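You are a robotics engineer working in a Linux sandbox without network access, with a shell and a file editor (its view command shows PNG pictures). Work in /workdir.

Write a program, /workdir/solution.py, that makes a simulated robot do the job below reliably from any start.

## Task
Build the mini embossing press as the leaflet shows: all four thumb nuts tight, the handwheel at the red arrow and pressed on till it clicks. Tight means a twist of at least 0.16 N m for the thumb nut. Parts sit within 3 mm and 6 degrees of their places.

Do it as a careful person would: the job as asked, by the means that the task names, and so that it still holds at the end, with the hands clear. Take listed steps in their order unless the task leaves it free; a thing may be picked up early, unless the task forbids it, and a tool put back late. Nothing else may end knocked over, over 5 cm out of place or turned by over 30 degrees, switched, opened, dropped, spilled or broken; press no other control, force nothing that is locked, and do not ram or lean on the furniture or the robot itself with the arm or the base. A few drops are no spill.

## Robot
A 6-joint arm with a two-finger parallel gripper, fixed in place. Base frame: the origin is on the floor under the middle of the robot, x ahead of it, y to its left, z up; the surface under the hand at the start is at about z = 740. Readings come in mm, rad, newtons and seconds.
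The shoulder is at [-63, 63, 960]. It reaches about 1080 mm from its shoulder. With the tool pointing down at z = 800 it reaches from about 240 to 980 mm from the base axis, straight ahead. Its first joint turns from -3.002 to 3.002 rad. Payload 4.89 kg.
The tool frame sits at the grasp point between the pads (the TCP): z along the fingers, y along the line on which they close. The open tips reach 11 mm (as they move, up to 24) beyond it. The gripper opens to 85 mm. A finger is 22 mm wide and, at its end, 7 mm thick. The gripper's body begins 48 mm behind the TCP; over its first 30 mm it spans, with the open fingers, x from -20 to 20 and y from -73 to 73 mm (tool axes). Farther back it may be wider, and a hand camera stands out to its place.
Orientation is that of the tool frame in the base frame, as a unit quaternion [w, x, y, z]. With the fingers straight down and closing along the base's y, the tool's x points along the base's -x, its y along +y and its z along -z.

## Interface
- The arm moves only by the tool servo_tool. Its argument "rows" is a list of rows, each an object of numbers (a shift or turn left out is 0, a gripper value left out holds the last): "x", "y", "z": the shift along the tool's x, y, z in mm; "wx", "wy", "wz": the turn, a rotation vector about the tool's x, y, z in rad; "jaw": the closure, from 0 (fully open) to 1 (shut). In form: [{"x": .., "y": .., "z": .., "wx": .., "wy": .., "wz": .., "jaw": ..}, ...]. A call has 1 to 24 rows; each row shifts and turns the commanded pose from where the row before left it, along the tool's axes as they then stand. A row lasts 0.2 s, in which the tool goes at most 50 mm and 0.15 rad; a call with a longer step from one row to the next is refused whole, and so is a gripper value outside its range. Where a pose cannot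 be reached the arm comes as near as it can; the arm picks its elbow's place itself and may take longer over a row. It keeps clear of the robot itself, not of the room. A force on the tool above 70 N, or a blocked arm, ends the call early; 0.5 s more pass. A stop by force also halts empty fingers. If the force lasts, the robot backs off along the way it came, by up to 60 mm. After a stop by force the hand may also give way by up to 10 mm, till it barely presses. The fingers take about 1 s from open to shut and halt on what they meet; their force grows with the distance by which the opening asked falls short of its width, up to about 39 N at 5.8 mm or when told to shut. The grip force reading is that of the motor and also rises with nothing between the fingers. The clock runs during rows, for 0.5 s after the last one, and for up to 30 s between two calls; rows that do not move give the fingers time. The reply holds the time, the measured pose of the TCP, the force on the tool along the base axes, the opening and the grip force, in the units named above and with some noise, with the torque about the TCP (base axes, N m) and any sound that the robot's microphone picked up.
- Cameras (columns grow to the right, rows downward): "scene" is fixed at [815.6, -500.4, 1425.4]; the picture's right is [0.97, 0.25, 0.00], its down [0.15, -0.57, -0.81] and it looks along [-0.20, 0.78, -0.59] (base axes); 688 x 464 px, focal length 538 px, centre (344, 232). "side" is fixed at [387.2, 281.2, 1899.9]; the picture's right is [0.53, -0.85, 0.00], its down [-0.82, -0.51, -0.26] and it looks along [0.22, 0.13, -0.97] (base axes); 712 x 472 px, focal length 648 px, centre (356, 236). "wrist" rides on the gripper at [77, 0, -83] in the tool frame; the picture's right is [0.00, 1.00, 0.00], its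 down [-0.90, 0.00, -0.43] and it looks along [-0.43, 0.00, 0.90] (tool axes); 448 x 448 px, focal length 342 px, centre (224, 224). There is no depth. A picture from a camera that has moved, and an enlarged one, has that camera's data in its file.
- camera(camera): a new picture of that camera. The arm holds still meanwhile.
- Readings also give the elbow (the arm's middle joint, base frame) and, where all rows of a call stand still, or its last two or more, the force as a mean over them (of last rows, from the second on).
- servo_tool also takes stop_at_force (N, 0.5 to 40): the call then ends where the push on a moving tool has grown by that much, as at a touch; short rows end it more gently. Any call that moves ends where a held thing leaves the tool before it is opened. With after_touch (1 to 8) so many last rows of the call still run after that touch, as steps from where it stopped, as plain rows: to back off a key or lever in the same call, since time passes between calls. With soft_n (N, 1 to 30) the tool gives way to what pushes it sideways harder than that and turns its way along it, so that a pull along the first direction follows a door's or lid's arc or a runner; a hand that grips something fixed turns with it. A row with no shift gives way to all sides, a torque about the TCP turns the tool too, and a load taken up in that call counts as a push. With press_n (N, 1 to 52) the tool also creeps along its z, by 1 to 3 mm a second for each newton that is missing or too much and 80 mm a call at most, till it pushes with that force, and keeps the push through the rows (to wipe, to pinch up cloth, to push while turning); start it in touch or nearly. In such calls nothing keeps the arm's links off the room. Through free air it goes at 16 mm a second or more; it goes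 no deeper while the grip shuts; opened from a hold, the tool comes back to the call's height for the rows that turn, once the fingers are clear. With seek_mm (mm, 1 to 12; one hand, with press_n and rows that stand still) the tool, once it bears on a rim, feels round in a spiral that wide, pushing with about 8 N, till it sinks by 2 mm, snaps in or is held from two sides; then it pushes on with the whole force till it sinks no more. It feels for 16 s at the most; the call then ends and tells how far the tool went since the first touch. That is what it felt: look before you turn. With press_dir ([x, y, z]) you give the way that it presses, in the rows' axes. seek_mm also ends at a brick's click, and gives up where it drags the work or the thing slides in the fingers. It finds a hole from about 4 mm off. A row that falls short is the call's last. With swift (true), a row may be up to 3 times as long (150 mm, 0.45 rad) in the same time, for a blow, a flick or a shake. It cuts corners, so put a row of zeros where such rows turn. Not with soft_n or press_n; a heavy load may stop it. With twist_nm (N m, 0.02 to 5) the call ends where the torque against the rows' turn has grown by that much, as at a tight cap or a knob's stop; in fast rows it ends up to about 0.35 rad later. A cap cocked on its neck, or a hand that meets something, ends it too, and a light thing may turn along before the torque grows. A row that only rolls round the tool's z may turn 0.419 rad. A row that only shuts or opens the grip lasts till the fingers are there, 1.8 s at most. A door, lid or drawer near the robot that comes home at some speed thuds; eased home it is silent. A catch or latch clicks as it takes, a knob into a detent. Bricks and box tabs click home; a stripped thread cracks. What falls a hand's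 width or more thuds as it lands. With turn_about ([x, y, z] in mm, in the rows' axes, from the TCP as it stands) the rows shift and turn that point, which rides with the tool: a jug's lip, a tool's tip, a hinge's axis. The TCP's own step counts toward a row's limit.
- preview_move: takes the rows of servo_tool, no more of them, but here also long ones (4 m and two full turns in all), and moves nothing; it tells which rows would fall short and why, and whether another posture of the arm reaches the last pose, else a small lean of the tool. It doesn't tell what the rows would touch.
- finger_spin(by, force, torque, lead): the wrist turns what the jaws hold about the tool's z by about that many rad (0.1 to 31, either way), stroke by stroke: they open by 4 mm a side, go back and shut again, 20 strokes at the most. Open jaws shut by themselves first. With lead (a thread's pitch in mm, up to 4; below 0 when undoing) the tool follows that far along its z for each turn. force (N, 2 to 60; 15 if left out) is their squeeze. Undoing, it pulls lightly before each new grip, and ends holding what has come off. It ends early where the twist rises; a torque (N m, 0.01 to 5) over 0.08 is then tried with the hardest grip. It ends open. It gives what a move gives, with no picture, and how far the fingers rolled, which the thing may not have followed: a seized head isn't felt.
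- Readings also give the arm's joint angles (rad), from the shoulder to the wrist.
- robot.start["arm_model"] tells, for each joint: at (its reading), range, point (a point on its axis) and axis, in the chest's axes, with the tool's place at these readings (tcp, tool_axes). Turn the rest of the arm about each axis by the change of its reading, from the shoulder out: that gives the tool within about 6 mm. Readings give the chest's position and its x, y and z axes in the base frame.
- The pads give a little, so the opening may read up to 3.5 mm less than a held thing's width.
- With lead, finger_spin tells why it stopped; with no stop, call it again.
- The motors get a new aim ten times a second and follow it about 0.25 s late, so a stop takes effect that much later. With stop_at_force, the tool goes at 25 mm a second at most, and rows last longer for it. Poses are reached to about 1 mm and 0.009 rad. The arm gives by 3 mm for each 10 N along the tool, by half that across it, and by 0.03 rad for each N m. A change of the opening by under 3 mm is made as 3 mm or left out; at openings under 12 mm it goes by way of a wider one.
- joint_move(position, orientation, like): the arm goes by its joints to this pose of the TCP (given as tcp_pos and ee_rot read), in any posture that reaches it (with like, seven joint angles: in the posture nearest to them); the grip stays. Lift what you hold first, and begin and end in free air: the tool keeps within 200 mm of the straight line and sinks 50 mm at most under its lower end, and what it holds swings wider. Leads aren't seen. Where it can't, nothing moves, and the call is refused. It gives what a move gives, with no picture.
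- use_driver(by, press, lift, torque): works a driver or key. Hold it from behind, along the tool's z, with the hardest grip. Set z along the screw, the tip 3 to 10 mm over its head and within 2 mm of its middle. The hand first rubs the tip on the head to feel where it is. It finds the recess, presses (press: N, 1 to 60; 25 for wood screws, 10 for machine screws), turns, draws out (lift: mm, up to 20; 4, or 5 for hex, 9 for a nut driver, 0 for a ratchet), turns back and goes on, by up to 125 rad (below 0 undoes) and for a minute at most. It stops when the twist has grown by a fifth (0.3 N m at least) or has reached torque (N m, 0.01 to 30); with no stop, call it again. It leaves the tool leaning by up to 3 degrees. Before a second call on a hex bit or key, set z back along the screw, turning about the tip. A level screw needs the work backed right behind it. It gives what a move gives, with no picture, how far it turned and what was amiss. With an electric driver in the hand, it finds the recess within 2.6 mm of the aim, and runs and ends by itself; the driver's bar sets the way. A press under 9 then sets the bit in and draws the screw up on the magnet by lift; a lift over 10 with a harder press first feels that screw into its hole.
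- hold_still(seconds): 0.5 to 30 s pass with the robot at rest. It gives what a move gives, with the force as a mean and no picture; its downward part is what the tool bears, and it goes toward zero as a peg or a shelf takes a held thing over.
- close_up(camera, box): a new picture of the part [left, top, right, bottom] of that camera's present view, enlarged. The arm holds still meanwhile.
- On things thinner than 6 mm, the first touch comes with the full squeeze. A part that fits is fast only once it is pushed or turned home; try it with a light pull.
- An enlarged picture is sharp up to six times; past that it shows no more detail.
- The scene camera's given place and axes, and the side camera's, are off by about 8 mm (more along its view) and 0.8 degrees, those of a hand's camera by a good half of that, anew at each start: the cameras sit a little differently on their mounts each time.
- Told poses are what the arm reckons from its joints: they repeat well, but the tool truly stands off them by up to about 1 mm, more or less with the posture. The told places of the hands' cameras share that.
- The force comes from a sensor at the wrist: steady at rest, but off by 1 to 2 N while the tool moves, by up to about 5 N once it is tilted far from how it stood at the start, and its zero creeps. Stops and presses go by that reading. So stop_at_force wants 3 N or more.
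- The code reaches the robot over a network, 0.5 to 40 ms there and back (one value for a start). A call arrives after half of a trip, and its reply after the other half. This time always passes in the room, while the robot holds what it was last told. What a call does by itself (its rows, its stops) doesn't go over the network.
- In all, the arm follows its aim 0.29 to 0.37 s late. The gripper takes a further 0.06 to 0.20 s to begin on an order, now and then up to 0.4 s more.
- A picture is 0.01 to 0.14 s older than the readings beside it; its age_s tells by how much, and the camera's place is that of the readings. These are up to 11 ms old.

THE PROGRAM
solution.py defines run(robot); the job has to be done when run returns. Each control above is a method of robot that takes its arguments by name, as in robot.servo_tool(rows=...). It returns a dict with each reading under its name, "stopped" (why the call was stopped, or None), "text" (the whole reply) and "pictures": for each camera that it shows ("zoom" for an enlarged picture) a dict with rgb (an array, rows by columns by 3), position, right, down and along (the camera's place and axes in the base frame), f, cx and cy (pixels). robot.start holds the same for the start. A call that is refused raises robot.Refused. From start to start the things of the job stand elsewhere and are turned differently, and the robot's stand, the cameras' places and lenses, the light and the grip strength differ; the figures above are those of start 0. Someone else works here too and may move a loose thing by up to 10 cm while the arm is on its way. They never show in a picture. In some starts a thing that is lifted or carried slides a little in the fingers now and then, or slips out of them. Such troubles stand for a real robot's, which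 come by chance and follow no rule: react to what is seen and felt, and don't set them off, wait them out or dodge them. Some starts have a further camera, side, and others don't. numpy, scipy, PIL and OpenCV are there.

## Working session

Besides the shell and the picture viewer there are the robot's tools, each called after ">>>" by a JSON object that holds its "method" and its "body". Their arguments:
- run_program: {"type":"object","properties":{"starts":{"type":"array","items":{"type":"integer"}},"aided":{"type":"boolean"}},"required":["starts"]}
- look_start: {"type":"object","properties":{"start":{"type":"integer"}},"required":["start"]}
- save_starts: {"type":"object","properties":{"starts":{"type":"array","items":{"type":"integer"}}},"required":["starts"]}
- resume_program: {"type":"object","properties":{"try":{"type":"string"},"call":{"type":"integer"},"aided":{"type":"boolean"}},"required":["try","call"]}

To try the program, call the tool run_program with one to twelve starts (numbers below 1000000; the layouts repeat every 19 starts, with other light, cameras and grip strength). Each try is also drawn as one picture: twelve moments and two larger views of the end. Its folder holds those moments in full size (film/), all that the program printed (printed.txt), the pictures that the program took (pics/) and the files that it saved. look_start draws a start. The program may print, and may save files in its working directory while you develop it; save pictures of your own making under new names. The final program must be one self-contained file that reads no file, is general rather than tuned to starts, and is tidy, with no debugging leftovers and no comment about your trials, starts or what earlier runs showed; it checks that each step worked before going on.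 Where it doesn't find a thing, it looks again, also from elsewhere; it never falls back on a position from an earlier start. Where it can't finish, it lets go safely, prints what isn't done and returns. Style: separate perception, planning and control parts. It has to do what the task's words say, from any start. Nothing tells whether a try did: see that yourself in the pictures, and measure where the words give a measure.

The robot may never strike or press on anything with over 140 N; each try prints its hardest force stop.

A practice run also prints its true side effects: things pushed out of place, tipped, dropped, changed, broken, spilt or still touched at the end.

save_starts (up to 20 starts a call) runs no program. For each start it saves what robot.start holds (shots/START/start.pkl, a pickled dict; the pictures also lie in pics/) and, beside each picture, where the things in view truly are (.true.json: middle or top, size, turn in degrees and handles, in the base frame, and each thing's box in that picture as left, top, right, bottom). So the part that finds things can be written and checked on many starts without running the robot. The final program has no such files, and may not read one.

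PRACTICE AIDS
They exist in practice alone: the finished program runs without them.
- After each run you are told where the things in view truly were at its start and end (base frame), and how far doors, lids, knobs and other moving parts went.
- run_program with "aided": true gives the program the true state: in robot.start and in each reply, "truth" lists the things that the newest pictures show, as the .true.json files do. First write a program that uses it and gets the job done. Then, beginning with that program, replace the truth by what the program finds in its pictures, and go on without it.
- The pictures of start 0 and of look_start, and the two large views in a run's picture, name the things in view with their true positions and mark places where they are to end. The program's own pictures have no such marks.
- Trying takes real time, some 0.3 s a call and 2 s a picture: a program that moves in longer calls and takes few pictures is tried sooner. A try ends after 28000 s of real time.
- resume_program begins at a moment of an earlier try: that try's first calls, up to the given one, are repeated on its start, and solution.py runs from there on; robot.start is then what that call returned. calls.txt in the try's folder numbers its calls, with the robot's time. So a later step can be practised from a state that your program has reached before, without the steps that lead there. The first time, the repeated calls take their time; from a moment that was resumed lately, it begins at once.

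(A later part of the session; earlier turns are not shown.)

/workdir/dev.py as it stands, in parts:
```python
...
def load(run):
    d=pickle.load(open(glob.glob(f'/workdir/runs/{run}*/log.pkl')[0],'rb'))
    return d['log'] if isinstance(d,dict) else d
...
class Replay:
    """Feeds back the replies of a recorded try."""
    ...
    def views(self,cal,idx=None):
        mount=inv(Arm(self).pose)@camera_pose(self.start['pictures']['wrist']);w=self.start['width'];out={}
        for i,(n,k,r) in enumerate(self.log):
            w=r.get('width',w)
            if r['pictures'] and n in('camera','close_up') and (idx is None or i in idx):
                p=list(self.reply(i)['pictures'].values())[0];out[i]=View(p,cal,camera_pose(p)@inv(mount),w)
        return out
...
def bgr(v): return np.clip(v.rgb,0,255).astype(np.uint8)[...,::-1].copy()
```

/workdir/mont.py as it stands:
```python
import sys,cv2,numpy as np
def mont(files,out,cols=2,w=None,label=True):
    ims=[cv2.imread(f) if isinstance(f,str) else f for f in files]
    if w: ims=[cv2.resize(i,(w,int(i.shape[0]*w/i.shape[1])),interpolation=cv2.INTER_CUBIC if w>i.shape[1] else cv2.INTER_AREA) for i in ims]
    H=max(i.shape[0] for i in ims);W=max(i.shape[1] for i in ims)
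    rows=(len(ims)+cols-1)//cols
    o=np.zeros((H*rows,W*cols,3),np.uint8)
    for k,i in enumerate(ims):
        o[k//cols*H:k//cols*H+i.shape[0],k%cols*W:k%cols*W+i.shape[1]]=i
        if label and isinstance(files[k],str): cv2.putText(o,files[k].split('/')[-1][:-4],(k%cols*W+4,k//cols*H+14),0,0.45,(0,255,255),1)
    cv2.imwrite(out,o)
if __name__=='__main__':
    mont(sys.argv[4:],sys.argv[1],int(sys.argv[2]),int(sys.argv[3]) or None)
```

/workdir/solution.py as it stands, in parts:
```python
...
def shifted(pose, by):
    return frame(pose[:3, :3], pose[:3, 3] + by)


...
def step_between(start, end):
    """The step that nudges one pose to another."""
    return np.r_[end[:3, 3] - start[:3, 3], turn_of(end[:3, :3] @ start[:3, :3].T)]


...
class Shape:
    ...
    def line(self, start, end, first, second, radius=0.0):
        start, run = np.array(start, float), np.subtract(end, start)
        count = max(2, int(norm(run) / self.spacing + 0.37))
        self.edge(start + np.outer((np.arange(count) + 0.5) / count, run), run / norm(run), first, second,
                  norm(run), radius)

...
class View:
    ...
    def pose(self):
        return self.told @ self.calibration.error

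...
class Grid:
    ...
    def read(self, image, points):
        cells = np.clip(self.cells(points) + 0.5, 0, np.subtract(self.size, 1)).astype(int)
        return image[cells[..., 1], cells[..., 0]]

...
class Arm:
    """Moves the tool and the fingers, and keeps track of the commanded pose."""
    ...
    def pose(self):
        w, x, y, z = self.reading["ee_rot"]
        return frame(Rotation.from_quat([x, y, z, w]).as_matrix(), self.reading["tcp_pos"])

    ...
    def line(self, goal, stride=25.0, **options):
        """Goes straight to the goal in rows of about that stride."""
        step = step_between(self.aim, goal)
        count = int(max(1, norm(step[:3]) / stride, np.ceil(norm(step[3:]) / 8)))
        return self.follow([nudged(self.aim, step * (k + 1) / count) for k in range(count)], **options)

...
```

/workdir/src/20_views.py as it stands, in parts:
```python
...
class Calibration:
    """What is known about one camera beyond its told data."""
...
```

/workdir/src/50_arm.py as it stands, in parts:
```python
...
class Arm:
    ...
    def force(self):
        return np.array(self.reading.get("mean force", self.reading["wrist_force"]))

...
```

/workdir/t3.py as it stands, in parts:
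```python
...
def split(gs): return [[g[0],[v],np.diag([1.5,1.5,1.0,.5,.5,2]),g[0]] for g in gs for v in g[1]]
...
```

>>> {"method": "run_program", "body": {"starts": [2,4]}}

```text
start 2: the program ran to its end; ended at 1954 s after 858 calls; force stops 0; side effects: none; picture: runs/020_start2/film.png
truly, at the start (base frame, mm): press base middle [758.0, 346.0, 801.0], turned -119.0 degrees; foot bearing middle [492.0, 334.0, 765.0], turned 164.0 degrees; foot bearing middle [616.0, 469.0, 765.0], turned 60.0 degrees; double bearing middle [367.0, 356.0, 765.0], turned 96.0 degrees; double bearing middle [528.0, 488.0, 765.0], turned -45.0 degrees; bearing cap middle [451.0, 468.0, 757.0], turned -52.0 degrees; bearing cap middle [441.0, 576.0, 757.0], turned -136.0 degrees; long drive roller middle [774.0, -25.0, 763.0], turned 45.0 degrees; short idle roller middle [803.0, 26.0, 763.0], turned 45.0 degrees; feed table middle [891.0, 198.0, 779.0], turned -45.0 degrees; feed table middle [1026.0, 112.0, 779.0], turned -172.0 degrees; handle plate middle [827.0, 106.0, 776.0], turned -45.0 degrees; thumb nut middle [328.0, 455.0, 755.0], turned -135.0 degrees; thumb nut middle [356.0, 523.0, 755.0], turned -17.0 degrees; thumb nut middle [404.0, 548.0, 755.0], turned 103.0 degrees; thumb nut middle [557.0, 660.0, 747.0], turned 80.0 degrees
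truly, at the end (base frame, mm): press base middle [752.0, 348.0, 801.0], turned -134.0 degrees; foot bearing middle [798.0, 396.0, 773.0], turned 47.0 degrees; foot bearing middle [707.0, 300.0, 773.0], turned -134.0 degrees; double bearing middle [798.0, 396.0, 807.0], turned 46.0 degrees; double bearing middle [706.0, 300.0, 807.0], turned -134.0 degrees; bearing cap middle [798.0, 395.0, 833.0], turned -134.0 degrees; bearing cap middle [707.0, 300.0, 833.0], turned -134.0 degrees; long drive roller middle [743.0, 338.0, 789.0], turned -43.0 degrees; short idle roller middle [752.0, 348.0, 823.0], turned -44.0 degrees; feed table middle [785.0, 317.0, 787.0], turned -134.0 degrees; feed table middle [720.0, 379.0, 787.0], turned -134.0 degrees; handle plate middle [753.0, 348.0, 860.0], turned -133.0 degrees; thumb nut middle [726.0, 281.0, 856.0], turned -43.0 degrees; thumb nut middle [817.0, 377.0, 856.0], turned -13.0 degrees; thumb nut middle [687.0, 318.0, 856.0], turned 109.0 degrees; thumb nut middle [778.0, 414.0, 856.0], turned 166.0 degrees
 the twist at the wrist rose to the torque asked for [817.2 378.3 876.9] [0.5 0.7 0.4] 38.1
[789]   spin 7.365 876.9 the twist at the wrist rose to the torque asked for xes: [[1.0, 0.0, 0.0], [0.0, 1.0, 0.0], [0.0, 0.0, 1.0]] fingers rolled: 7.365 strokes: 5 stopped: the twist at the wrist rose to the torque asked for
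[793]   sits [-0.2  0.3 -0.8  0.2  0.2 -0. ] 0.79
[798] thumb nut [327. 456. 755.] [0.01 0.03 1.  ] tilt 2 w 26.2 44 cost 1.0 fit [ 66.  27. 116.]
[801]   recheck [ 0.1 -0.  -0.4 -2.6  0.5 -0. ] 0.84
[803]   recheck [ 0.2 -0.2 -0.8  1.1  1.  -0.2] 0.87
[804]   width 26.0 of 26.2
[807]   hold [-1.09  0.25  0.37 -0.38  0.98 -0.  ] 0.94
[809]   hold [-0.29  0.14  0.27 -0.22 -0.54  0.01] 0.9
[809]   base [ 0.27 -0.2  -0.55  0.01 -0.   -0.1 ] 0.71
[811]   hold [-0.01  0.01 -0.01 -0.07  0.04  0.  ] 0.92
[811]   base [-0.03  0.08 -0.01  0.02  0.02 -0.07] 0.6
[817]   slide 0 short 0.2 force [-1.4 -0.1  4.2] off [ 0.1  -0.08  7.24  0.1  -0.27 -0.26] []
[823]   spin 14.992 881.1 None 1, 62.8, 1297.9] chest position: [-0.0, -0.0, 960.2] chest axes: [[1.0, 0.0, 0.0], [0.0, 1.0, 0.0], [0.0, 0.0, 1.0]] fingers rolled: 14.992 strokes: 6
[824]   spin 14.992 879.0 None 1, 64.0, 1295.9] chest position: [-0.0, -0.0, 960.2] chest axes: [[1.0, 0.0, 0.0], [0.0, 1.0, 0.0], [0.0, 0.0, 1.0]] fingers rolled: 14.992 strokes: 6
[825]    stop: the twist at the wrist rose to the torque asked for [725.9 282.8 877.8] [0.8 0.8 0.4] 38.4
[825]   spin 7.54 877.8 the twist at the wrist rose to the torque asked for axes: [[1.0, 0.0, 0.0], [0.0, 1.0, 0.0], [0.0, 0.0, 1.0]] fingers rolled: 7.54 strokes: 5 stopped: the twist at the wrist rose to the torque asked for
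[829]   sits [ 0.4  0.2 -0.2  0.5  0.1  0. ] 0.83
[829] == thumb nut done at 1909.5
[834] handwheel [936.   9. 762.] [ 0. -0.  1.] tilt 30 w 23.6 42 cost 19.3 fit [92.  0. 49.]
[837]   recheck [-0.6  0.   0.1 -0.5 -0.1 -0.1] 0.77
[839]   recheck [ 0.   0.2  0.6  1.6 -0.1  0.8] 0.75
[840]   width 24.0 of 23.6
[843]   hold [ 0.67  0.2   0.61 -0.1  -0.44 -0.06] 0.75
[846]   hold [-0.38  0.06  0.53  0.29 -2.27  0.17] 0.74
[846]   base [ 0.14 -0.14  0.56 -0.    0.01 -0.14] 0.67
[848]   hold [-0.05  0.01  0.03  0.14 -0.48  0.08] 0.76
[848]   base [-0.16  0.04  0.11  0.01  0.01 -0.05] 0.66
[854]   slide 0 short -1.5 force [-0.7 -0.8 -1.1] off [ 1.12  0.94  0.69  0.17  0.28 -0.08] []
[858]   sits [ 0.5  0.6 -0.3 -0.   0.3  0.1] 0.75
[858] == handwheel done at 1953.9
The press is built.
real s 1593 cpu 85 calls 858 pictures 222

start 4: the program ran to its end; ended at 262 s after 167 calls; force stops 0; side effects: none; picture: runs/020_start4/film.png
truly, at the start (base frame, mm): press base middle [499.0, 425.0, 801.0], turned -44.0 degrees; foot bearing middle [261.0, 436.0, 765.0], turned -107.0 degrees; foot bearing middle [414.0, 589.0, 765.0], turned 14.0 degrees; double bearing middle [246.0, 556.0, 765.0], turned -93.0 degrees; double bearing middle [470.0, 673.0, 757.0], turned 138.0 degrees; bearing cap middle [159.0, 483.0, 756.0], turned 115.0 degrees; bearing cap middle [303.0, 646.0, 757.0], turned -43.0 degrees; long drive roller middle [572.0, 71.0, 763.0], turned 44.0 degrees; short idle roller middle [602.0, 121.0, 763.0], turned 44.0 degrees; feed table middle [665.0, 328.0, 779.0], turned 101.0 degrees; feed table middle [965.0, 316.0, 771.0], turned 83.0 degrees; handle plate middle [628.0, 201.0, 776.0], turned -46.0 degrees; thumb nut middle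 [128.0, 528.0, 755.0], turned 161.0 degrees; thumb nut middle [192.0, 613.0, 755.0], turned -133.0 degrees; thumb nut middle [236.0, 660.0, 755.0], turned -133.0 degrees; thumb nut middle [300.0, 724.0, 755.0], turned -159.0 degrees
truly, at the end (base frame, mm): press base middle [486.0, 436.0, 801.0], turned -44.0 degrees; foot bearing middle [440.0, 482.0, 773.0], turned -44.0 degrees; foot bearing middle [534.0, 391.0, 773.0], turned -44.0 degrees; double bearing middle [246.0, 556.0, 765.0], turned -93.0 degrees; double bearing middle [470.0, 673.0, 757.0], turned 138.0 degrees; bearing cap middle [159.0, 483.0, 756.0], turned 115.0 degrees; bearing cap middle [303.0, 646.0, 757.0], turned -43.0 degrees; long drive roller middle [572.0, 71.0, 763.0], turned 44.0 degrees; short idle roller middle [602.0, 121.0, 763.0], turned 44.0 degrees; feed table middle [665.0, 328.0, 779.0], turned 101.0 degrees; feed table middle [965.0, 316.0, 771.0], turned 83.0 degrees; handle plate middle [628.0, 201.0, 776.0], turned -46.0 degrees; thumb nut middle [128.0, 528.0, 755.0], turned 161.0 degrees; thumb nut middle [192.0, 613.0, 755.0], turned -133.0 degrees; thumb nut middle [236.0, 660.0, 755.0], turned -133.0 degrees; thumb nut middle [300.0, 724.0, 755.0], turned -159.0 degrees
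   recheck [-0.   0.   0.4  0.1  0.4 -0.1] 0.82
[118]   width 75.9 of 75.7
[121]   hold [1.07 0.4  0.7  0.46 0.   0.37] 0.76
[124]   hold [-0.13  0.04  0.14 -0.27  0.14 -0.34] 0.87
[124]   base [ 0.41  0.16 -0.16 -0.02  0.    0.09] 0.85
[126]   hold [ 0.    0.01 -0.   -0.03  0.03 -0.02] 0.87
[126]   base [-0.1   0.21  0.19 -0.02  0.01 -0.02] 0.82
[131]    stop: stopped in row 17: the force on the tool changed by as much as was asked; the commanded pose now lies on the row's line, as far along as the tool got [443.6 477.3 873. ] [ 1.  -0.2  1.6] 75.9
[131]   slide 0 short 92.3 force [ 0.5 -0.4  0.8] off [ 0.84 -0.11 92.33 -0.15 -0.09 -0.02] []
[133]   hold [-0.01  0.    0.01 -0.05 -0.   -0.03] 0.84
[133]   base [ 0.06 -0.04  0.06 -0.02  0.02  0.01] 0.81
[139]    stop: stopped in row 17: the force on the tool changed by as much as was asked; the commanded pose now lies on the row's line, as far along as the tool got [443.7 477.7 780.3] [ 0.7 -1.   6. ] 75.9
[139]   slide 1 short -0.5 force [ 0.2 -1.3  5.2] off [ 0.87  0.32 -0.45  0.21  0.25  0.05] []
[143]   sits [ 0.4  0.6 -0.1  0.2  0.   0.1] 0.79
[143] == foot bearing done at 226.9
Setback: there is no way to take the long drive roller.
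Setback: the long drive roller is not where it was.
tion.py", line 2029, in run
    build(builder)
    ~~~~~^^^^^^^^^
  File "solution.py", line 2015, in build
    advance(builder, kind, setbacks, last_seen)
    ~~~~~~~^^^^^^^^^^^^^^^^^^^^^^^^^^^^^^^^^^^^
  File "solution.py", line 1958, in advance
    builder.seek(kind, last_seen, attempt)
    ~~~~~~~~~~~~^^^^^^^^^^^^^^^^^^^^^^^^^^
  File "solution.py", line 1719, in seek
    search_for_it()
    ~~~~~~~~~~~~~^^
  File "solution.py", line 1716, in <lambda>
    searches += [lambda: self.search_press(), lambda: world.update(self.survey(5.0 * (effort % 3 - 1)), *world.site.extent)]
                         ~~~~~~~~~~~~~~~~~^^
  File "solution.py", line 1726, in search_press
    self.world.update(views, press.centre, 170, press.pose[2, 3] + height + np.array([-10, 10]))
    ~~~~~~~~~~~~~~~~~^^^^^^^^^^^^^^^^^^^^^^^^^^^^^^^^^^^^^^^^^^^^^^^^^^^^^^^^^^^^^^^^^^^^^^^^^^^
  File "solution.py", line 1118, in update
    self.loose += list(find(kinds, views, self.things, grid, area, ground or self.ground))
                                                                   ^^^^^^^^^^^^^^^^^^^^^
ValueError: The truth value of an array with more than one element is ambiguous. Use a.any() or a.all()

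real s 154 cpu 33 calls 167 pictures 58
```

```bash
cd /workdir && cut -c1-150 runs/020_start2/printed.txt | sed 's/stopped in row.*got//' | grep -v "spin\|recheck\|width\|  hold\|  base" | head -120; python - <<'E'
from dev import *
L=load('020_start2');t=0;import collections;c=collections.Counter();n=collections.Counter()
for name,kw,r in L:
    k=name+('F' if 'stop_at_force' in kw else '')+('J' if name=='servo_tool' and 'jaw' in kw['rows'][0] else '')
    n[k]+=1
    if 'clock' in r: c[k]+=r['clock']-t;t=r['clock']
print(c,n)
E
```

```text
[47] calibrated 12 [-0.04 -5.84 -4.16  0.21  0.36 -0.01] [757.  347.2 738.4] -118.7
[47] found 16 missing []
[51] moving the base by [  0.   0.   0.  -0.  -0. -10.]
[61]    stop: stopped in row 12: the force on the tool changed by as much as was asked; the commanded pose now lies on the row's line, as far along as
[73] foot bearing [615. 470. 764.] [-0.  0.  1.] tilt 30 w 75.7 85 cost 8.8 fit [66.  0. 33.]
[94]    stop: stopped in row 17: the force on the tool changed by as much as was asked; the commanded pose now lies on the row's line, as far along as
[94]   slide 0 short 92.6 force [-0.4  0.2  1.2] off [ 0.06 -0.24 92.63 -0.03  0.15 -0.04] []
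[101]    stop: stopped in row 6: the force on the tool changed by as much as was asked; the commanded pose now lies on the row's line, as far along as
[101]   slide 1 short 92.7 force [-0.3 -0.5  1.1] off [ 0.16 -0.54 92.67  0.19  0.17 -0.25] []
[108]    stop: stopped in row 6: the force on the tool changed by as much as was asked; the commanded pose now lies on the row's line, as far along as
[108]   slide 2 short 92.9 force [-3.6 -2.2  0.7] off [-0.04 -0.86 92.88  0.16  0.21  0.02] []
[115]    stop: stopped in row 6: the force on the tool changed by as much as was asked; the commanded pose now lies on the row's line, as far along as
[115]   slide 3 short 92.8 force [-3.5 -2.5  0.9] off [ 0.55 -0.05 92.81  0.13 -0.01  0.08] []
[122]    stop: stopped in row 6: the force on the tool changed by as much as was asked; the commanded pose now lies on the row's line, as far along as
[122]   slide 4 short 92.3 force [-0.2 -0.4  1.3] off [ 0.07  0.34 92.3  -0.1   0.26 -0.1 ] []
[129]    stop: stopped in row 6: the force on the tool changed by as much as was asked; the commanded pose now lies on the row's line, as far along as
[129]   slide 5 short 92.7 force [-3.3 -2.4  1.3] off [ 0.05 -0.31 92.65  0.16  0.14  0.24] []
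[136]    stop: stopped in row 6: the force on the tool changed by as much as was asked; the commanded pose now lies on the row's line, as far along as
[136]   slide 6 short 92.6 force [-2.3 -4.2  0.5] off [-0.19 -0.23 92.62 -0.06  0.18  0.06] []
[141]    stop: stopped in row 6: the force on the tool changed by as much as was asked; the commanded pose now lies on the row's line, as far along as
[141]   slide 7 short 92.8 force [-3.2 -2.5  0.9] off [-0.09  0.05 92.79 -0.06  0.09 -0.01] []
[148]    stop: stopped in row 7: the force on the tool changed by as much as was asked; the commanded pose now lies on the row's line, as far along as
[148]   slide 8 short 92.5 force [-0.5 -1.1  0.4] off [-0.04 -0.39 92.53  0.02 -0.08 -0.13] []
[156]   slide 9 short 0.2 force [-0.9 -0.4  5.1] off [ 0.38 -0.73  0.16  0.15  0.24  0.11] []
[160]   sits [ 0.3  0.4  0.  -0.1  0.2  0.1] 0.86
[165] foot bearing [491. 335. 763.] [-0.  0.  1.] tilt 30 w 75.7 85 cost 9.1 fit [-66.   0.  33.]
[183]    stop: stopped in row 18: the force on the tool changed by as much as was asked; the commanded pose now lies on the row's line, as far along a
[183]   slide 0 short 92.2 force [0.4 0.6 0.9] off [-0.12  0.21 92.18  0.03  0.05 -0.17] []
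[187]    stop: stopped in row 6: the force on the tool changed by as much as was asked; the commanded pose now lies on the row's line, as far along as
[187]   slide 1 short 92.2 force [1.  0.6 1.1] off [-0.23  0.1  92.18  0.16 -0.01  0.28] []
[194]    stop: stopped in row 16: the force on the tool changed by as much as was asked; the commanded pose now lies on the row's line, as far along a
[194]   slide 2 short -0.4 force [ 0.9 -0.6  0.6] off [-0.66  0.03 -0.36 -0.08  0.04  0.09] []
[198]   sits [ 0.  -0.6 -0.4 -0.3  0.8  0.5] 0.92
[198] == foot bearing done at 317.7
[203] long drive roller [774. -24. 762.] [-0.  0.  1.] tilt 0 w 30 42 cost 1.2 fit [ 0.  0. 49.]
[224]    stop: stopped in row 16: the force on the tool changed by as much as was asked; the commanded pose now lies on the row's line, as far along a
[224]   slide 0 short 1.3 force [ 0.3 -0.4  1.2] off [-0.04 -0.28  1.27 -0.63  0.18 -0.41] []
[228]   sits [ 1.1  0.1  2.3 -0.  -0.  -0.3] 1.01
[233]   sits [-0.4 -0.2  1.   0.   0.  -0.5] 0.93
[233] == long drive roller done at 369.4
[237] feed table [890. 200. 777.] [-0.   -0.01  1.  ] tilt 0 w 51.9 70 cost 2.4 fit [ 0. 45. 16.]
[258]   slide 0 short 0.3 force [0.1 0.3 0. ] off [-0.18 -0.61  6.28  0.43 -0.03 -0.08] []
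[262]   sits [-0.4 -0.1  0.1 -0.2 -0.   0.1] 0.9
[267] feed table [1025.  114.  777.] [-0. -0.  1.] tilt 15 w 51.9 70 cost 11.4 put [620. 192. 738.]
[282]    stop: stopped in row 10: the force on the tool changed by as much as was asked; the commanded pose now lies on the row's line, as far along a
[290] feed table [620. 192. 769.] [ 0.01 -0.    1.  ] tilt 0 w 51.9 70 cost 2.7 fit [  0. -45.  16.]
[311]   slide 0 short 0.2 force [-0.  -0.5  0.1] off [ 0.01  0.05  6.15 -0.07 -0.26 -0.16] []
[315]   sits [-0.2  0.2 -0.3  0.1 -0.1 -0.4] 0.92
[315] == feed table done at 495.4
[320] double bearing [526. 489. 763.] [0. 0. 1.] tilt 0 w 17.75 36 cost 1.3 fit [66.  0. 67.]
[339]    stop: stopped in row 19: the force on the tool changed by as much as was asked; the commanded pose now lies on the row's line, as far along a
[339]   slide 0 short 57.9 force [0.3 0.3 1.2] off [-0.55  0.1  57.93  0.11 -0.15  0.06] []
[346]    stop: stopped in row 7: the force on the tool changed by as much as was asked; the commanded pose now lies on the row's line, as far along as
[346]   slide 1 short 58.3 force [ 0.9 -0.3  0.5] off [ 0.66 -0.7  58.33 -0.06 -0.29  0.03] []
[353]    stop: stopped in row 7: the force on the tool changed by as much as was asked; the commanded pose now lies on the row's line, as far along as
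[353]   slide 2 short 58.3 force [ 0.9 -0.8  0.4] off [ 0.06 -0.72 58.29 -0.   -0.18 -0.39] []
[360]    stop: stopped in row 7: the force on the tool changed by as much as was asked; the commanded pose now lies on the row's line, as far along as
[360]   slide 3 short 58.7 force [ 0.9 -0.5  0.5] off [ 0.8  -0.98 58.66 -0.07 -0.23 -0.24] []
[367]    stop: stopped in row 7: the force on the tool changed by as much as was asked; the commanded pose now lies on the row's line, as far along as
[367]   slide 4 short 58.6 force [ 0.8 -0.2  0.2] off [ 0.47  0.14 58.6   0.06 -0.04  0.03] []
[374]    stop: stopped in row 7: the force on the tool changed by as much as was asked; the commanded pose now lies on the row's line, as far along as
[374]   slide 5 short 58.5 force [ 1.  -0.6  0.3] off [ 1.07 -0.7  58.54  0.15 -0.21 -0.03] []
[381]    stop: stopped in row 7: the force on the tool changed by as much as was asked; the commanded pose now lies on the row's line, as far along as
[381]   slide 6 short 58.4 force [ 1.1 -0.6  0.6] off [ 0.53 -0.67 58.41 -0.15  0.07 -0.06] []
[388]    stop: stopped in row 6: the force on the tool changed by as much as was asked; the commanded pose now lies on the row's line, as far along as
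[388]   slide 7 short 58.7 force [ 2.8 -3.7  0.3] off [ 0.82 -0.17 58.7  -0.18 -0.05  0.03] []
[395]    stop: stopped in row 7: the force on the tool changed by as much as was asked; the commanded pose now lies on the row's line, as far along as
[395]   slide 8 short 58.7 force [ 1.  -1.1  0.7] off [ 0.14 -0.29 58.71 -0.16  0.03 -0.17] []
[402]    stop: stopped in row 6: the force on the tool changed by as much as was asked; the commanded pose now lies on the row's line, as far along as
[402]   slide 9 short 58.9 force [ 1.1 -0.1  0.2] off [ 1.24 -0.98 58.91 -0.03 -0.13 -0.23] []
Setback: the double bearing does not go on.
[410]    stop: stopped in row 10: the force on the tool changed by as much as was asked; the commanded pose now lies on the row's line, as far along a
[418] double bearing [620. 192. 755.] [ 0.01 -0.    1.  ] tilt 0 w 17.75 36 cost 1.3 fit [66.  0. 67.]
[438]   slide 0 short -0.0 force [-1.8  2.   2.7] off [ 0.36 -0.66 -0.02  0.18 -0.    0.09] []
[442]   sits [ 0.4  2.6  0.2 -0.5  0.1  0.3] 0.79
[447]   sits [ 0.5  0.7 -0.3 -0.3 -0.   0.4] 0.78
[451] double bearing [366. 356. 764.] [-0.  0.  1.] tilt 0 w 17.75 36 cost 1.4 fit [-66.   0.  67.]
[471]    stop: stopped in row 9: the force on the tool changed by as much as was asked; the commanded pose now lies on the row's line, as far along as
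[471]   slide 0 short 70.8 force [ 0.4 -0.2  0.6] off [ 0.51 -0.4  70.85 -0.03  0.29 -0.07] []
[476]    stop: stopped in row 7: the force on the tool changed by as much as was asked; the commanded pose now lies on the row's line, as far along as
[476]   slide 1 short 71.1 force [ 0.4 -0.   1.2] off [ 0.02 -0.21 71.05  0.12 -0.16 -0.11] []
[483]    stop: stopped in row 7: the force on the tool changed by as much as was asked; the commanded pose now lies on the row's line, as far along as
[483]   slide 2 short 71.2 force [ 0.1 -0.3  0.7] off [ 0.17  0.01 71.18  0.24 -0.07 -0.16] []
[490]    stop: stopped in row 8: the force on the tool changed by as much as was asked; the commanded pose now lies on the row's line, as far along as
[490]   slide 3 short 71.0 force [ 0.5 -0.2  0.7] off [-0.33 -0.18 70.98  0.14  0.01 -0.36] []
[497]    stop: stopped in row 18: the force on the tool changed by as much as was asked; the commanded pose now lies on the row's line, as far along a
[497]   slide 4 short 58.0 force [0.1 0.6 1.1] off [-0.54 -0.08 57.98  0.28  0.03  0.02] []
[505]   slide 5 short -0.0 force [-0.1 -0.4  2.5] off [ 0.46  0.2  -0.04 -0.    0.22 -0.1 ] []
[509]   sits [-0.5  2.4 -0.1 -0.5  0.2  0.2] 0.78
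[514]   sits [-0.7  0.4 -0.3 -0.3  0.4  0.1] 0.78
[514] == double bearing done at 794.5
[522] handle plate [826. 108. 775.] [ 0. -0.  1.] tilt 0 w 15.6 34 cost 10.6 put [620. 192. 738.]
[536]    stop: stopped in row 10: the force on the tool changed by as much as was asked; the commanded pose now lies on the row's line, as far along a
[544] short idle roller [803.  27. 761.] [ 0. -0.  1.] tilt 0 w 30 48 cost 0.9 fit [ 0.  0. 83.]
Setback: the short idle roller is not seen in the fingers.
[571] short idle roller [306. 667. 761.] [ 0. -0.  1.] tilt 0 w 30 48 cost 0.9 fit [ 0.  0. 83.]
[596]    stop: stopped in row 17: the force on the tool changed by as much as was asked; the commanded pose now lies on the row's line, as far along a
[596]   slide 0 short 1.2 force [0.4 0.1 5.6] off [ 0.13  0.43  1.16 -0.29  0.49 -0.3 ] []
[600]   sits [ 0.2 -0.1  1.5  0.   0.7 -0.2] 1.02
[600] == short idle roller done at 923.6
[605] bearing cap [450. 469. 755.] [0.01 0.   1.  ] tilt 1 w 75.7 85 cost 3.2 fit [-66.   0.  93.]
[624]   slide 0 short -0.9 force [0.9 0.1 1.3] off [ 0.89  0.01 -0.93 -0.04 -0.2  -0.19] []
[628]   sits [-0.   0.4 -1.  -0.3  1.1  0.3] 0.88
[632] bearing cap [442. 580. 754.] [ 0.34 -0.02  0.94] tilt 20 w 75.7 85 cost 4.3 fit [66.  0. 93.]
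[651]    stop: stopped in row 19: the force on the tool changed by as much as was asked; the commanded pose now lies on the row's line, as far along a
[651]   slide 0 short 23.8 force [ 0.4  0.1 -0.6] off [ 0.68  0.5  23.83  0.26  0.1   0.04] []
[658]   slide 1 short -0.6 force [-0.  -0.1  1.2] off [ 0.26 -0.15 -0.64  0.03 -0.28 -0.24] []
[662]   sits [ 0.3  0.1 -0.1  0.1  0.2 -0.4] 0.78
[662] == bearing cap done at 1020.6
[666] handle plate [620. 192. 757.] [-0. -0.  1.] tilt 0 w 15.6 34 cost 0.8 fit [  0.   0. 102.]
[684]   slide 0 short 0.3 force [-1.1 -0.1  3.4] off [ 0.23  0.08  0.31 -0.04 -0.11  0.04] []
[688]   sits [-0.3  0.3  0.5 -0.1  0.2  0.1] 0.89
[688] == handle plate done at 1057.3
[693] thumb nut [555. 661. 746.] [ 0. -0.  1.] tilt 0 w 26.2 44 cost 0.9 fit [-66. -27. 116.]
[709]    stop: stopped in row 10: the force on the tool changed by as much as was asked; the commanded pose now lies on the row's line, as far along a
[709]   slide 0 short -0.4 force [-0.1 -0.4  0.2] off [ 0.06  0.19  6.55  0.18 -0.11 -0.  ] []
[717]    stop: the twist at the wrist rose to the torque asked for [777.6 415.4 877. ] [0.3 0.2 0.9] 40.5
[721]   sits [-0.4  0.5 -1.2 -0.   0.3 -0. ] 0.81
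[726] thumb nut [402. 549. 755.] [ 0.03 -0.02  1.  ] tilt 2 w 26.2 44 cost 0.9 fit [ 66. -27. 116.]
[745]    stop: stopped in row 12: the force on the tool changed by as much as was asked; the commanded pose now lies on the row's line, as far along a
Counter({'servo_tool': 943.1000000000008, 'finger_spin': 654.8, 'servo_toolF': 232.79999999999933, 'servo_toolJ': 123.19999999999999}) Counter({'servo_tool': 466, 'camera': 210, 'servo_toolJ': 84, 'servo_toolF': 74, 'close_up': 12, 'finger_spin': 12})
```

View /workdir/runs/020_start2/film.png

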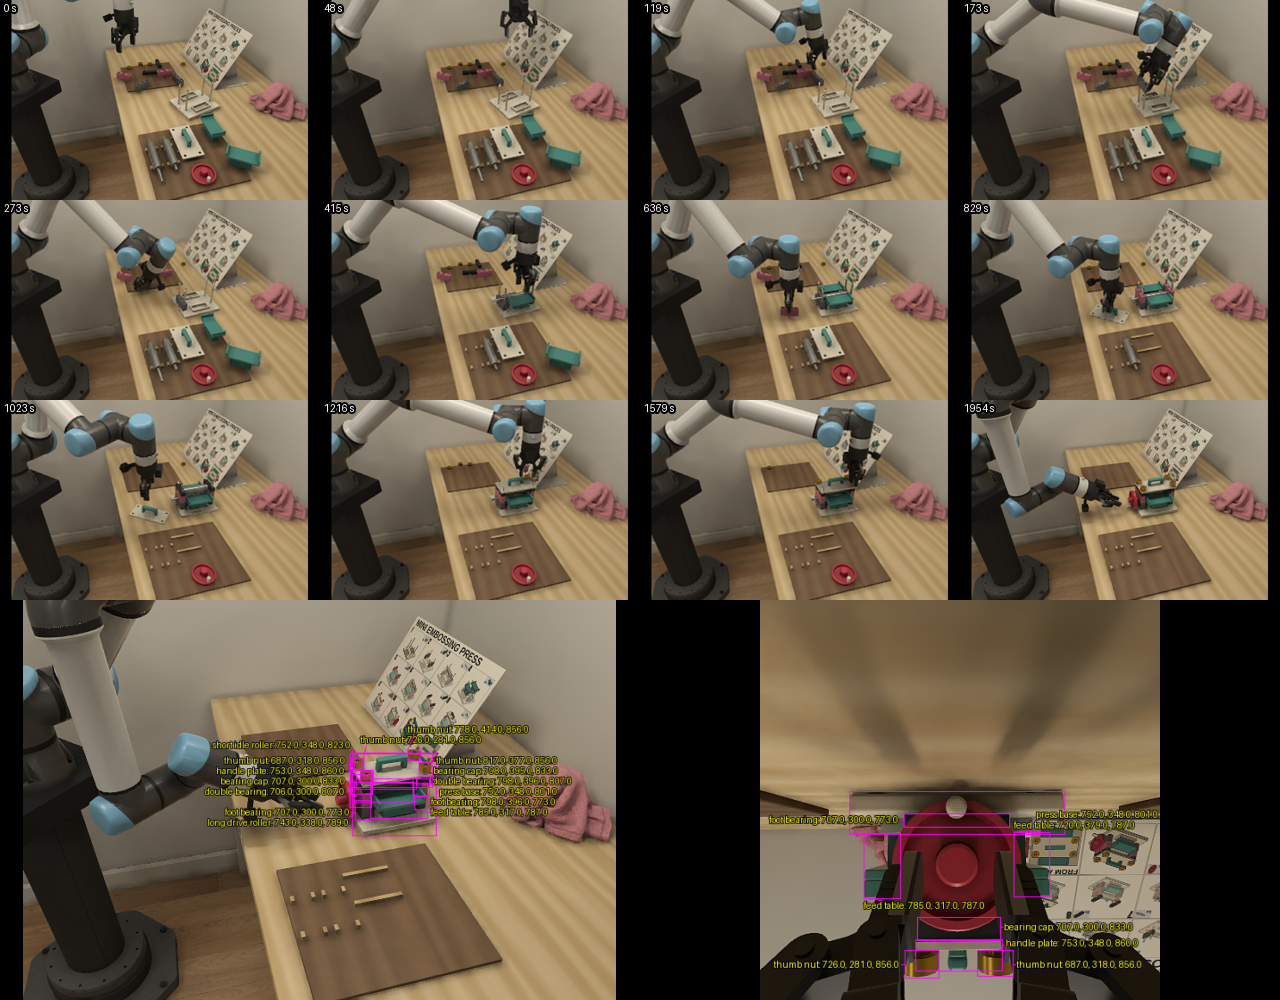

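```bash
cd /workdir && cat > pr.sh <<'E'
#!/bin/bash
# pr.sh run from to
awk -v a=$2 -v b=$3 '{if (match($0,/^\[[0-9]+\]/)) n=substr($0,2,RLENGTH-2)+0; if (n>=a && n<=b) print}' /workdir/runs/$1/printed.txt | sed 's/stopped in row \([0-9]*\): the force.*got/F\1/; s/  */ /g' | cut -c1-${4:-140}
E
chmod +x pr.sh; ./pr.sh 020_start2 540 572; ./pr.sh 020_start2 320 355; python - <<'E'
from dev import *
L=load('020_start2')
for i in range(849,858):
    n,kw,r=L[i];print(i,n,len(kw.get('rows',[])),r.get('tcp_pos'),r.get('wrist_force'),r.get('mean force'),[l for l in r['text'].splitlines() if 'heard' in l or 'sound' in l])
print(L[853][2]['text'])
print([(i,l) for i,(n,kw,r) in enumerate(L) for l in r['text'].splitlines() if 'heard' in l])
E
```

```text
[544] short idle roller [803. 27. 761.] [ 0. -0. 1.] tilt 0 w 30 48 cost 0.9 fit [ 0. 0. 83.]
[547] recheck [-0.8 0.4 -0.4 0.7 0.2 -0.2] 0.56
[549] recheck [ 0.5 0.3 -0.3 0.5 0.1 0.3] 0.59
[550] width 29.6 of 30
[553] hold [-1.92 0.52 7.56 0. -7.84 0.4 ] 0.52
[557] hold [-7.95 0.18 6.4 0.07 -2.95 -0.35] 0.39
Setback: the short idle roller is not seen in the fingers.
[561] hold [-8.32 3. 6.2 0.44 -6.58 -2.85] 0.51
[571] short idle roller [306. 667. 761.] [ 0. -0. 1.] tilt 0 w 30 48 cost 0.9 fit [ 0. 0. 83.]
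[320] double bearing [526. 489. 763.] [0. 0. 1.] tilt 0 w 17.75 36 cost 1.3 fit [66. 0. 67.]
[323] recheck [-0.1 -0.5 0.7 -0.5 -0.3 0. ] 0.85
[325] recheck [-0. -0.2 -0.1 0.2 0.3 -0.1] 0.83
[326] width 18.0 of 17.75
[329] hold [ 0.3 0.33 0.02 -0.11 -0.23 0.12] 0.83
[332] hold [-0.02 0.11 -0.12 -0.23 0.19 0.02] 0.84
[332] base [ 0.23 0.04 0.39 -0.04 0.01 -0.04] 0.71
[334] hold [ 0.04 0.03 -0.04 -0.04 0.06 -0.02] 0.84
[334] base [-0.19 0.33 -0.09 -0.02 0.01 -0.11] 0.72
[339] stop: F19 [715.6 297.6 891.3] [0.1 0.2 1.7] 18.0
[339] slide 0 short 57.9 force [0.3 0.3 1.2] off [-0.55 0.1 57.93 0.11 -0.15 0.06] []
[341] hold [-0.02 0.02 0.03 -0.15 -0.02 0.02] 0.84
[341] base [-2.34 1.51 -0.32 -0. 0. -0.09] 0.72
[346] stop: F7 [714.4 298.4 891.4] [ 0.7 -0.4 1. ] 18.0
[346] slide 1 short 58.3 force [ 0.9 -0.3 0.5] off [ 0.66 -0.7 58.33 -0.06 -0.29 0.03] []
[348] hold [ 0.06 0.01 -0.09 -0.02 0.02 -0.01] 0.83
[348] base [-1.06 0.46 -0.06 -0. -0. -0.54] 0.78
[353] stop: F7 [712.3 299.8 891.2] [ 0.7 -0.9 0.9] 18.0
[353] slide 2 short 58.3 force [ 0.9 -0.8 0.4] off [ 0.06 -0.72 58.29 -0. -0.18 -0.39] []
[355] hold [-0.02 -0.05 0.01 0.12 -0.12 0.06] 0.86
[355] base [-1.32 -0.02 -0.18 -0. -0. -0.82] 0.76
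849 servo_tool 5 [654.2, 245.3, 799.2] [-0.4, -1.2, -1.0] [-0.32, -1.04, -0.93] []
850 servo_tool 5 [653.6, 244.9, 800.0] [-0.2, -1.2, -1.0] [-0.18, -1.14, -0.91] []
851 servo_tool 5 [653.3, 246.2, 799.3] [-0.2, -1.1, -1.1] [-0.05, -1.08, -1.26] []
852 servo_tool 5 [653.8, 245.4, 799.3] [-0.5, -0.8, -1.0] [-0.42, -0.88, -1.16] []
853 servo_tool 18 [667.0, 259.4, 800.3] [-0.7, -2.0, -2.1] [-1.02, -2.18, -2.24] []
854 servo_tool 1 [667.0, 259.4, 800.3] [-0.2, -1.2, -0.8] [-0.43, -1.44, -1.16] []
855 servo_tool 4 [656.8, 248.3, 799.9] [0.0, -0.7, -0.9] None []
856 servo_tool 4 [629.2, 219.9, 800.6] [0.1, -0.7, -0.7] [-0.27, -0.83, -0.71] []
857 camera 0 None None None []
clock: 1949.7
tcp_pos: [667.0, 259.4, 800.3]
ee_rot: [0.435, -0.348, 0.808, 0.191]
wrist_force: [-0.7, -2.0, -2.1]
mean force: [-1.02, -2.18, -2.24]
wrist_torque: [0.16, -0.06, 0.15]
width: 24.0
gripper_force: 32.2
joint angles: [-0.049, 0.829, 0.0, 2.11, 3.716, 0.878, -0.569]
elbow: [373.2, -7.9, 1247.0]
joints allow a turn about the tool's z of: [3.491, -2.443]
chest position: [-0.0, -0.0, 960.2]
chest axes: [[1.0, 0.0, 0.0], [0.0, 1.0, 0.0], [0.0, 0.0, 1.0]]
[]
```

```bash
cd /workdir && python - <<'E'
from dev import *
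r=Replay('020_start2');vs=r.views(Calibration(),[333,340,347,354,403,93+2,552,556])
for i in range(333,348):
    n,kw,x=r.log[i];print(i,n,len(kw.get('rows',[])),x.get('tcp_pos'),x.get('wrist_force'),x.get('wrist_torque'),x.get('clock'))
print(vs.keys())
mont([bgr(v) for v in vs.values()],'v/a.png',4,448)
E
```

```text
333 camera 0 None None None None
334 servo_tool 5 [716.0, 298.4, 908.6] [0.1, -0.1, 0.6] [0.04, 0.02, 0.01] 521.4
335 servo_tool 5 [716.6, 297.4, 909.1] [-0.2, -0.1, 0.2] [0.02, -0.02, 0.01] 523.1
336 servo_tool 5 [716.6, 297.4, 908.7] [0.2, 0.1, 0.5] [0.0, 0.04, 0.0] 524.8
337 servo_tool 5 [715.9, 297.0, 908.7] [0.3, 0.0, 0.3] [0.01, 0.04, 0.02] 526.4
338 servo_tool 24 [715.6, 297.6, 891.3] [0.1, 0.2, 1.7] [0.01, -0.04, -0.02] 530.7
339 servo_tool 4 [715.5, 297.4, 894.4] [-0.2, -0.1, 0.0] [0.02, -0.04, 0.0] 532.2
340 camera 0 None None None None
341 servo_tool 5 [715.6, 297.7, 895.0] [3.9, -3.7, 0.7] [-0.03, -0.16, 0.0] 534.0
342 servo_tool 5 [715.5, 297.7, 894.7] [7.3, -4.0, 1.7] [-0.14, -0.21, 0.01] 535.7
343 servo_tool 5 [714.5, 298.2, 894.5] [6.7, -6.8, 1.9] [-0.23, -0.3, 0.03] 537.4
344 servo_tool 5 [714.5, 298.7, 894.1] [6.9, -6.5, 1.9] [-0.22, -0.27, 0.01] 539.0
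345 servo_tool 24 [714.4, 298.4, 891.4] [0.7, -0.4, 1.0] [0.01, -0.04, 0.01] 541.0
346 servo_tool 4 [714.3, 298.6, 894.4] [0.0, 0.2, -0.1] [-0.01, 0.0, 0.01] 542.4
347 camera 0 None None None None
dict_keys([95, 333, 340, 347, 354, 403, 552, 556])
```

View /workdir/v/a.png

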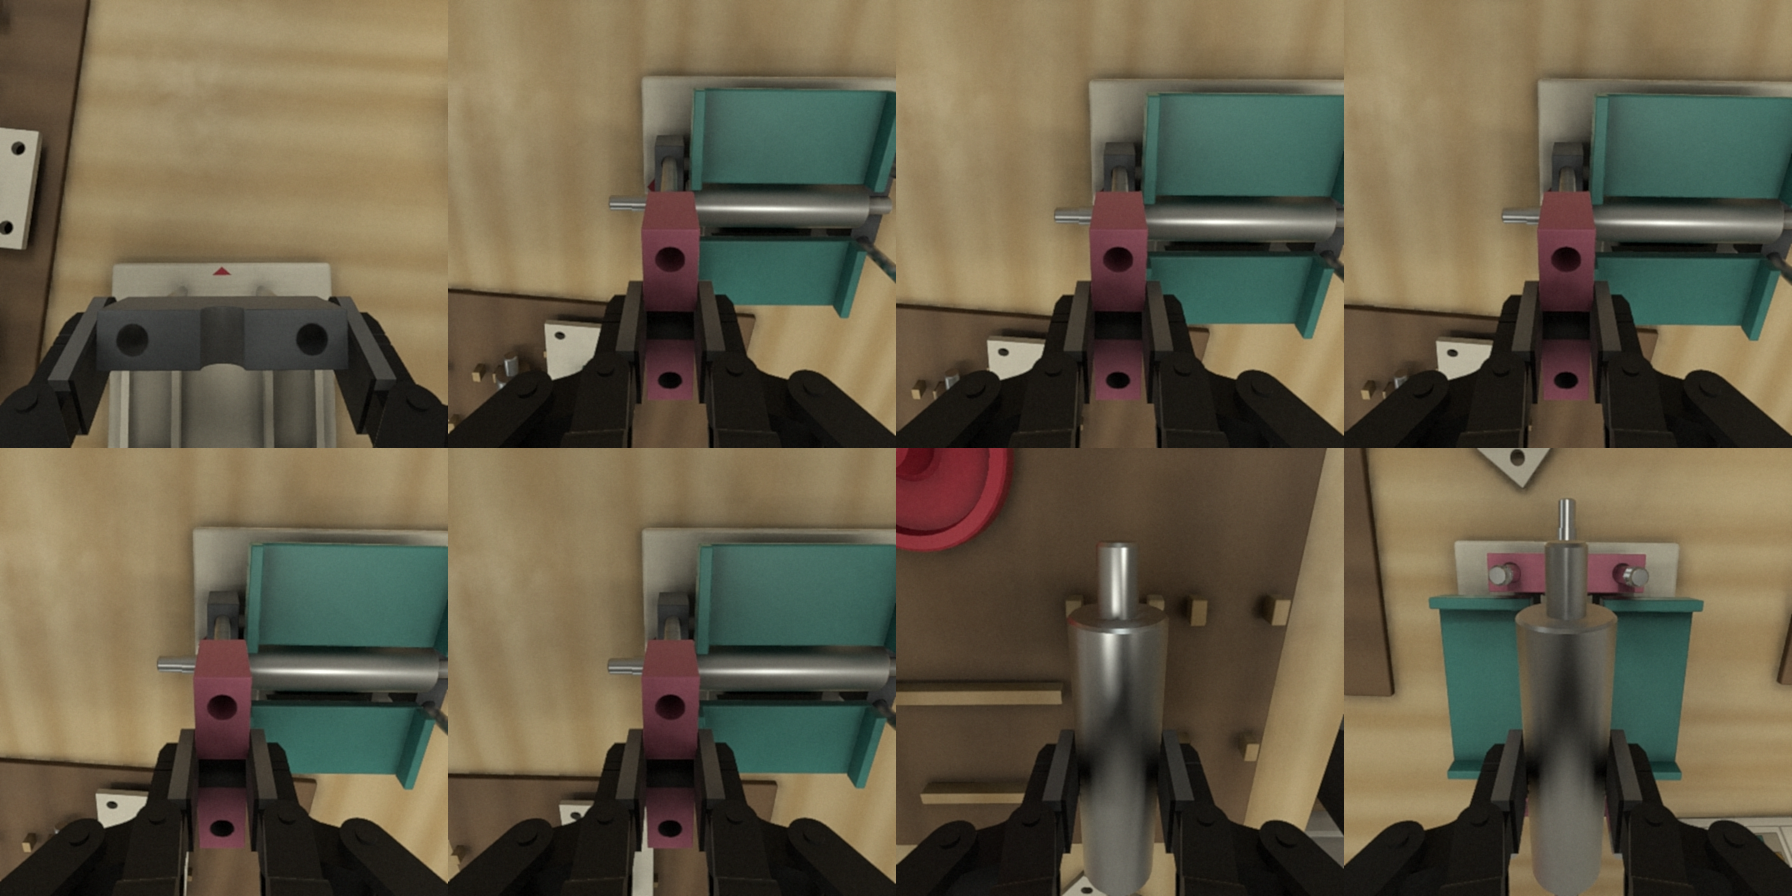

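```bash
cd /workdir && cat > mkexp.py <<'E'
# mkexp.py file : solution.py = library + experiment
import glob,sys
parts=[open(f).read().strip('\n') for f in sorted(glob.glob('/workdir/src/[0-9]*.py'))]
open('/workdir/solution.py','w').write('\n\n\n'.join(parts)+'\n'+open(sys.argv[1]).read()+'\nimport sys\nif not hasattr(sys,"_x"): pass\n')
E
cat > e1.py <<'E'
def show(tag,r):
    print(tag,r['clock'],r['tcp_pos'],r['wrist_force'],r['stopped'],'|',' '.join(l for l in r['text'].splitlines() if l.split(':')[0] not in('clock','tcp_pos','ee_rot','wrist_force','mean force','wrist_torque','width','gripper_force','joint angles','elbow','chest position','chest axes','stopped') and not l.startswith('joints allow')))
def run(robot):
    arm=Arm(robot);show('start',robot.start)
    d=[float(v) for v in arm.pose[:3,:3].T@-Z]
    p0=arm.pose
    for k,(off,seek) in enumerate((((0,0),1.5),((1,0),1.5),((0,-1),2),((-1,0.5),1),((0,1),3))):
        arm.aim=arm.pose
        arm.line(shifted(p0,4*Z),6);arm.line(shifted(p0,[off[0],off[1],2]),6)
        r=robot.servo_tool(rows=[{}]*2,press_n=6,seek_mm=seek,press_dir=d);show(f'seek{seek} {off}',r);arm.reading=r
        arm.aim=arm.pose
        print('  rel',np.round(step_between(p0,arm.pose),2))
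        if arm.pose[2,3]<p0[2,3]-3: arm.line(shifted(arm.pose,(p0[2,3]-arm.pose[2,3]+3)*Z),5,soft_n=2)
E
python mkexp.py e1.py
```

```text
(no output)
```

>>> {"method": "resume_program", "body": {"try": "020_start2", "call": 94}}

```text
start 2: the program ran to its end; ended at 242 s after 20 calls; force stops 0; side effects: ep foot1 is still touched; picture: runs/021_start2/film.png
truly, at the start (base frame, mm): press base middle [758.0, 346.0, 801.0], turned -119.0 degrees; foot bearing middle [492.0, 334.0, 765.0], turned 164.0 degrees; foot bearing middle [616.0, 469.0, 765.0], turned 60.0 degrees; double bearing middle [367.0, 356.0, 765.0], turned 96.0 degrees; double bearing middle [528.0, 488.0, 765.0], turned -45.0 degrees; bearing cap middle [451.0, 468.0, 757.0], turned -52.0 degrees; bearing cap middle [441.0, 576.0, 757.0], turned -136.0 degrees; long drive roller middle [774.0, -25.0, 763.0], turned 45.0 degrees; short idle roller middle [803.0, 26.0, 763.0], turned 45.0 degrees; feed table middle [891.0, 198.0, 779.0], turned -45.0 degrees; feed table middle [1026.0, 112.0, 779.0], turned -172.0 degrees; handle plate middle [827.0, 106.0, 776.0], turned -45.0 degrees; thumb nut middle [328.0, 455.0, 755.0], turned -135.0 degrees; thumb nut middle [356.0, 523.0, 755.0], turned -17.0 degrees; thumb nut middle [404.0, 548.0, 755.0], turned 103.0 degrees; thumb nut middle [557.0, 660.0, 747.0], turned 80.0 degrees
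truly, at the end (base frame, mm): press base middle [758.0, 347.0, 801.0], turned -129.0 degrees; foot bearing middle [492.0, 334.0, 765.0], turned 164.0 degrees; foot bearing middle [717.0, 296.0, 868.0], turned -129.0 degrees; double bearing middle [367.0, 356.0, 765.0], turned 96.0 degrees; double bearing middle [528.0, 488.0, 765.0], turned -45.0 degrees; bearing cap middle [451.0, 468.0, 757.0], turned -52.0 degrees; bearing cap middle [441.0, 576.0, 757.0], turned -136.0 degrees; long drive roller middle [774.0, -25.0, 763.0], turned 45.0 degrees; short idle roller middle [803.0, 26.0, 763.0], turned 45.0 degrees; feed table middle [891.0, 198.0, 779.0], turned -45.0 degrees; feed table middle [1026.0, 112.0, 779.0], turned -172.0 degrees; handle plate middle [827.0, 106.0, 776.0], turned -45.0 degrees; thumb nut middle [328.0, 455.0, 755.0], turned -135.0 degrees; thumb nut middle [356.0, 523.0, 755.0], turned -17.0 degrees; thumb nut middle [404.0, 548.0, 755.0], turned 103.0 degrees; thumb nut middle [557.0, 660.0, 747.0], turned 80.0 degrees
start 152.7 [719.4, 300.2, 872.2] [0.1, 1.0, 2.4] stopped in row 17: the force on the tool changed by as much as was asked; the commanded pose now lies on the row's line, as far along as the tool got | stopped in row 17: the force on the tool changed by as much as was asked; the commanded pose now lies on the row's line, as far along as the tool got
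seek1.5 (0, 0) 164.9 [719.1, 299.1, 794.2] [0.2, 0.4, 1.6] None | the tool went since the first touch: [-0.4, -1.2, -78.0]
  rel [ -0.3  -1.1 -78.    0.    0.    0. ]
seek1.5 (1, 0) 184.8 [719.3, 299.3, 794.3] [0.6, 0.9, 1.6] None | the tool went since the first touch: [-0.6, -0.8, -77.8]
  rel [ -0.1   -0.9  -77.9   -0.61   0.29  -0.76]
seek2 (0, -1) 204.3 [719.3, 299.9, 794.5] [0.2, 0.7, 1.6] None | 
  rel [-1.00e-01 -3.00e-01 -7.77e+01  2.00e-01  9.00e-02 -5.00e-02]
seek1 (-1, 0.5) 220.2 [718.4, 300.1, 794.3] [0.3, 0.9, 1.3] None | the tool went since the first touch: [0.2, -0.2, -77.7]
  rel [ -1.    -0.1  -77.9   -0.29  -0.29  -0.15]
seek3 (0, 1) 238.7 [718.9, 299.8, 811.0] [0.1, 0.5, 1.3] None | the tool went since the first touch: [0.1, -1.3, -61.2]
  rel [ -0.5   -0.4  -61.2    0.44   0.59   0.75]
```

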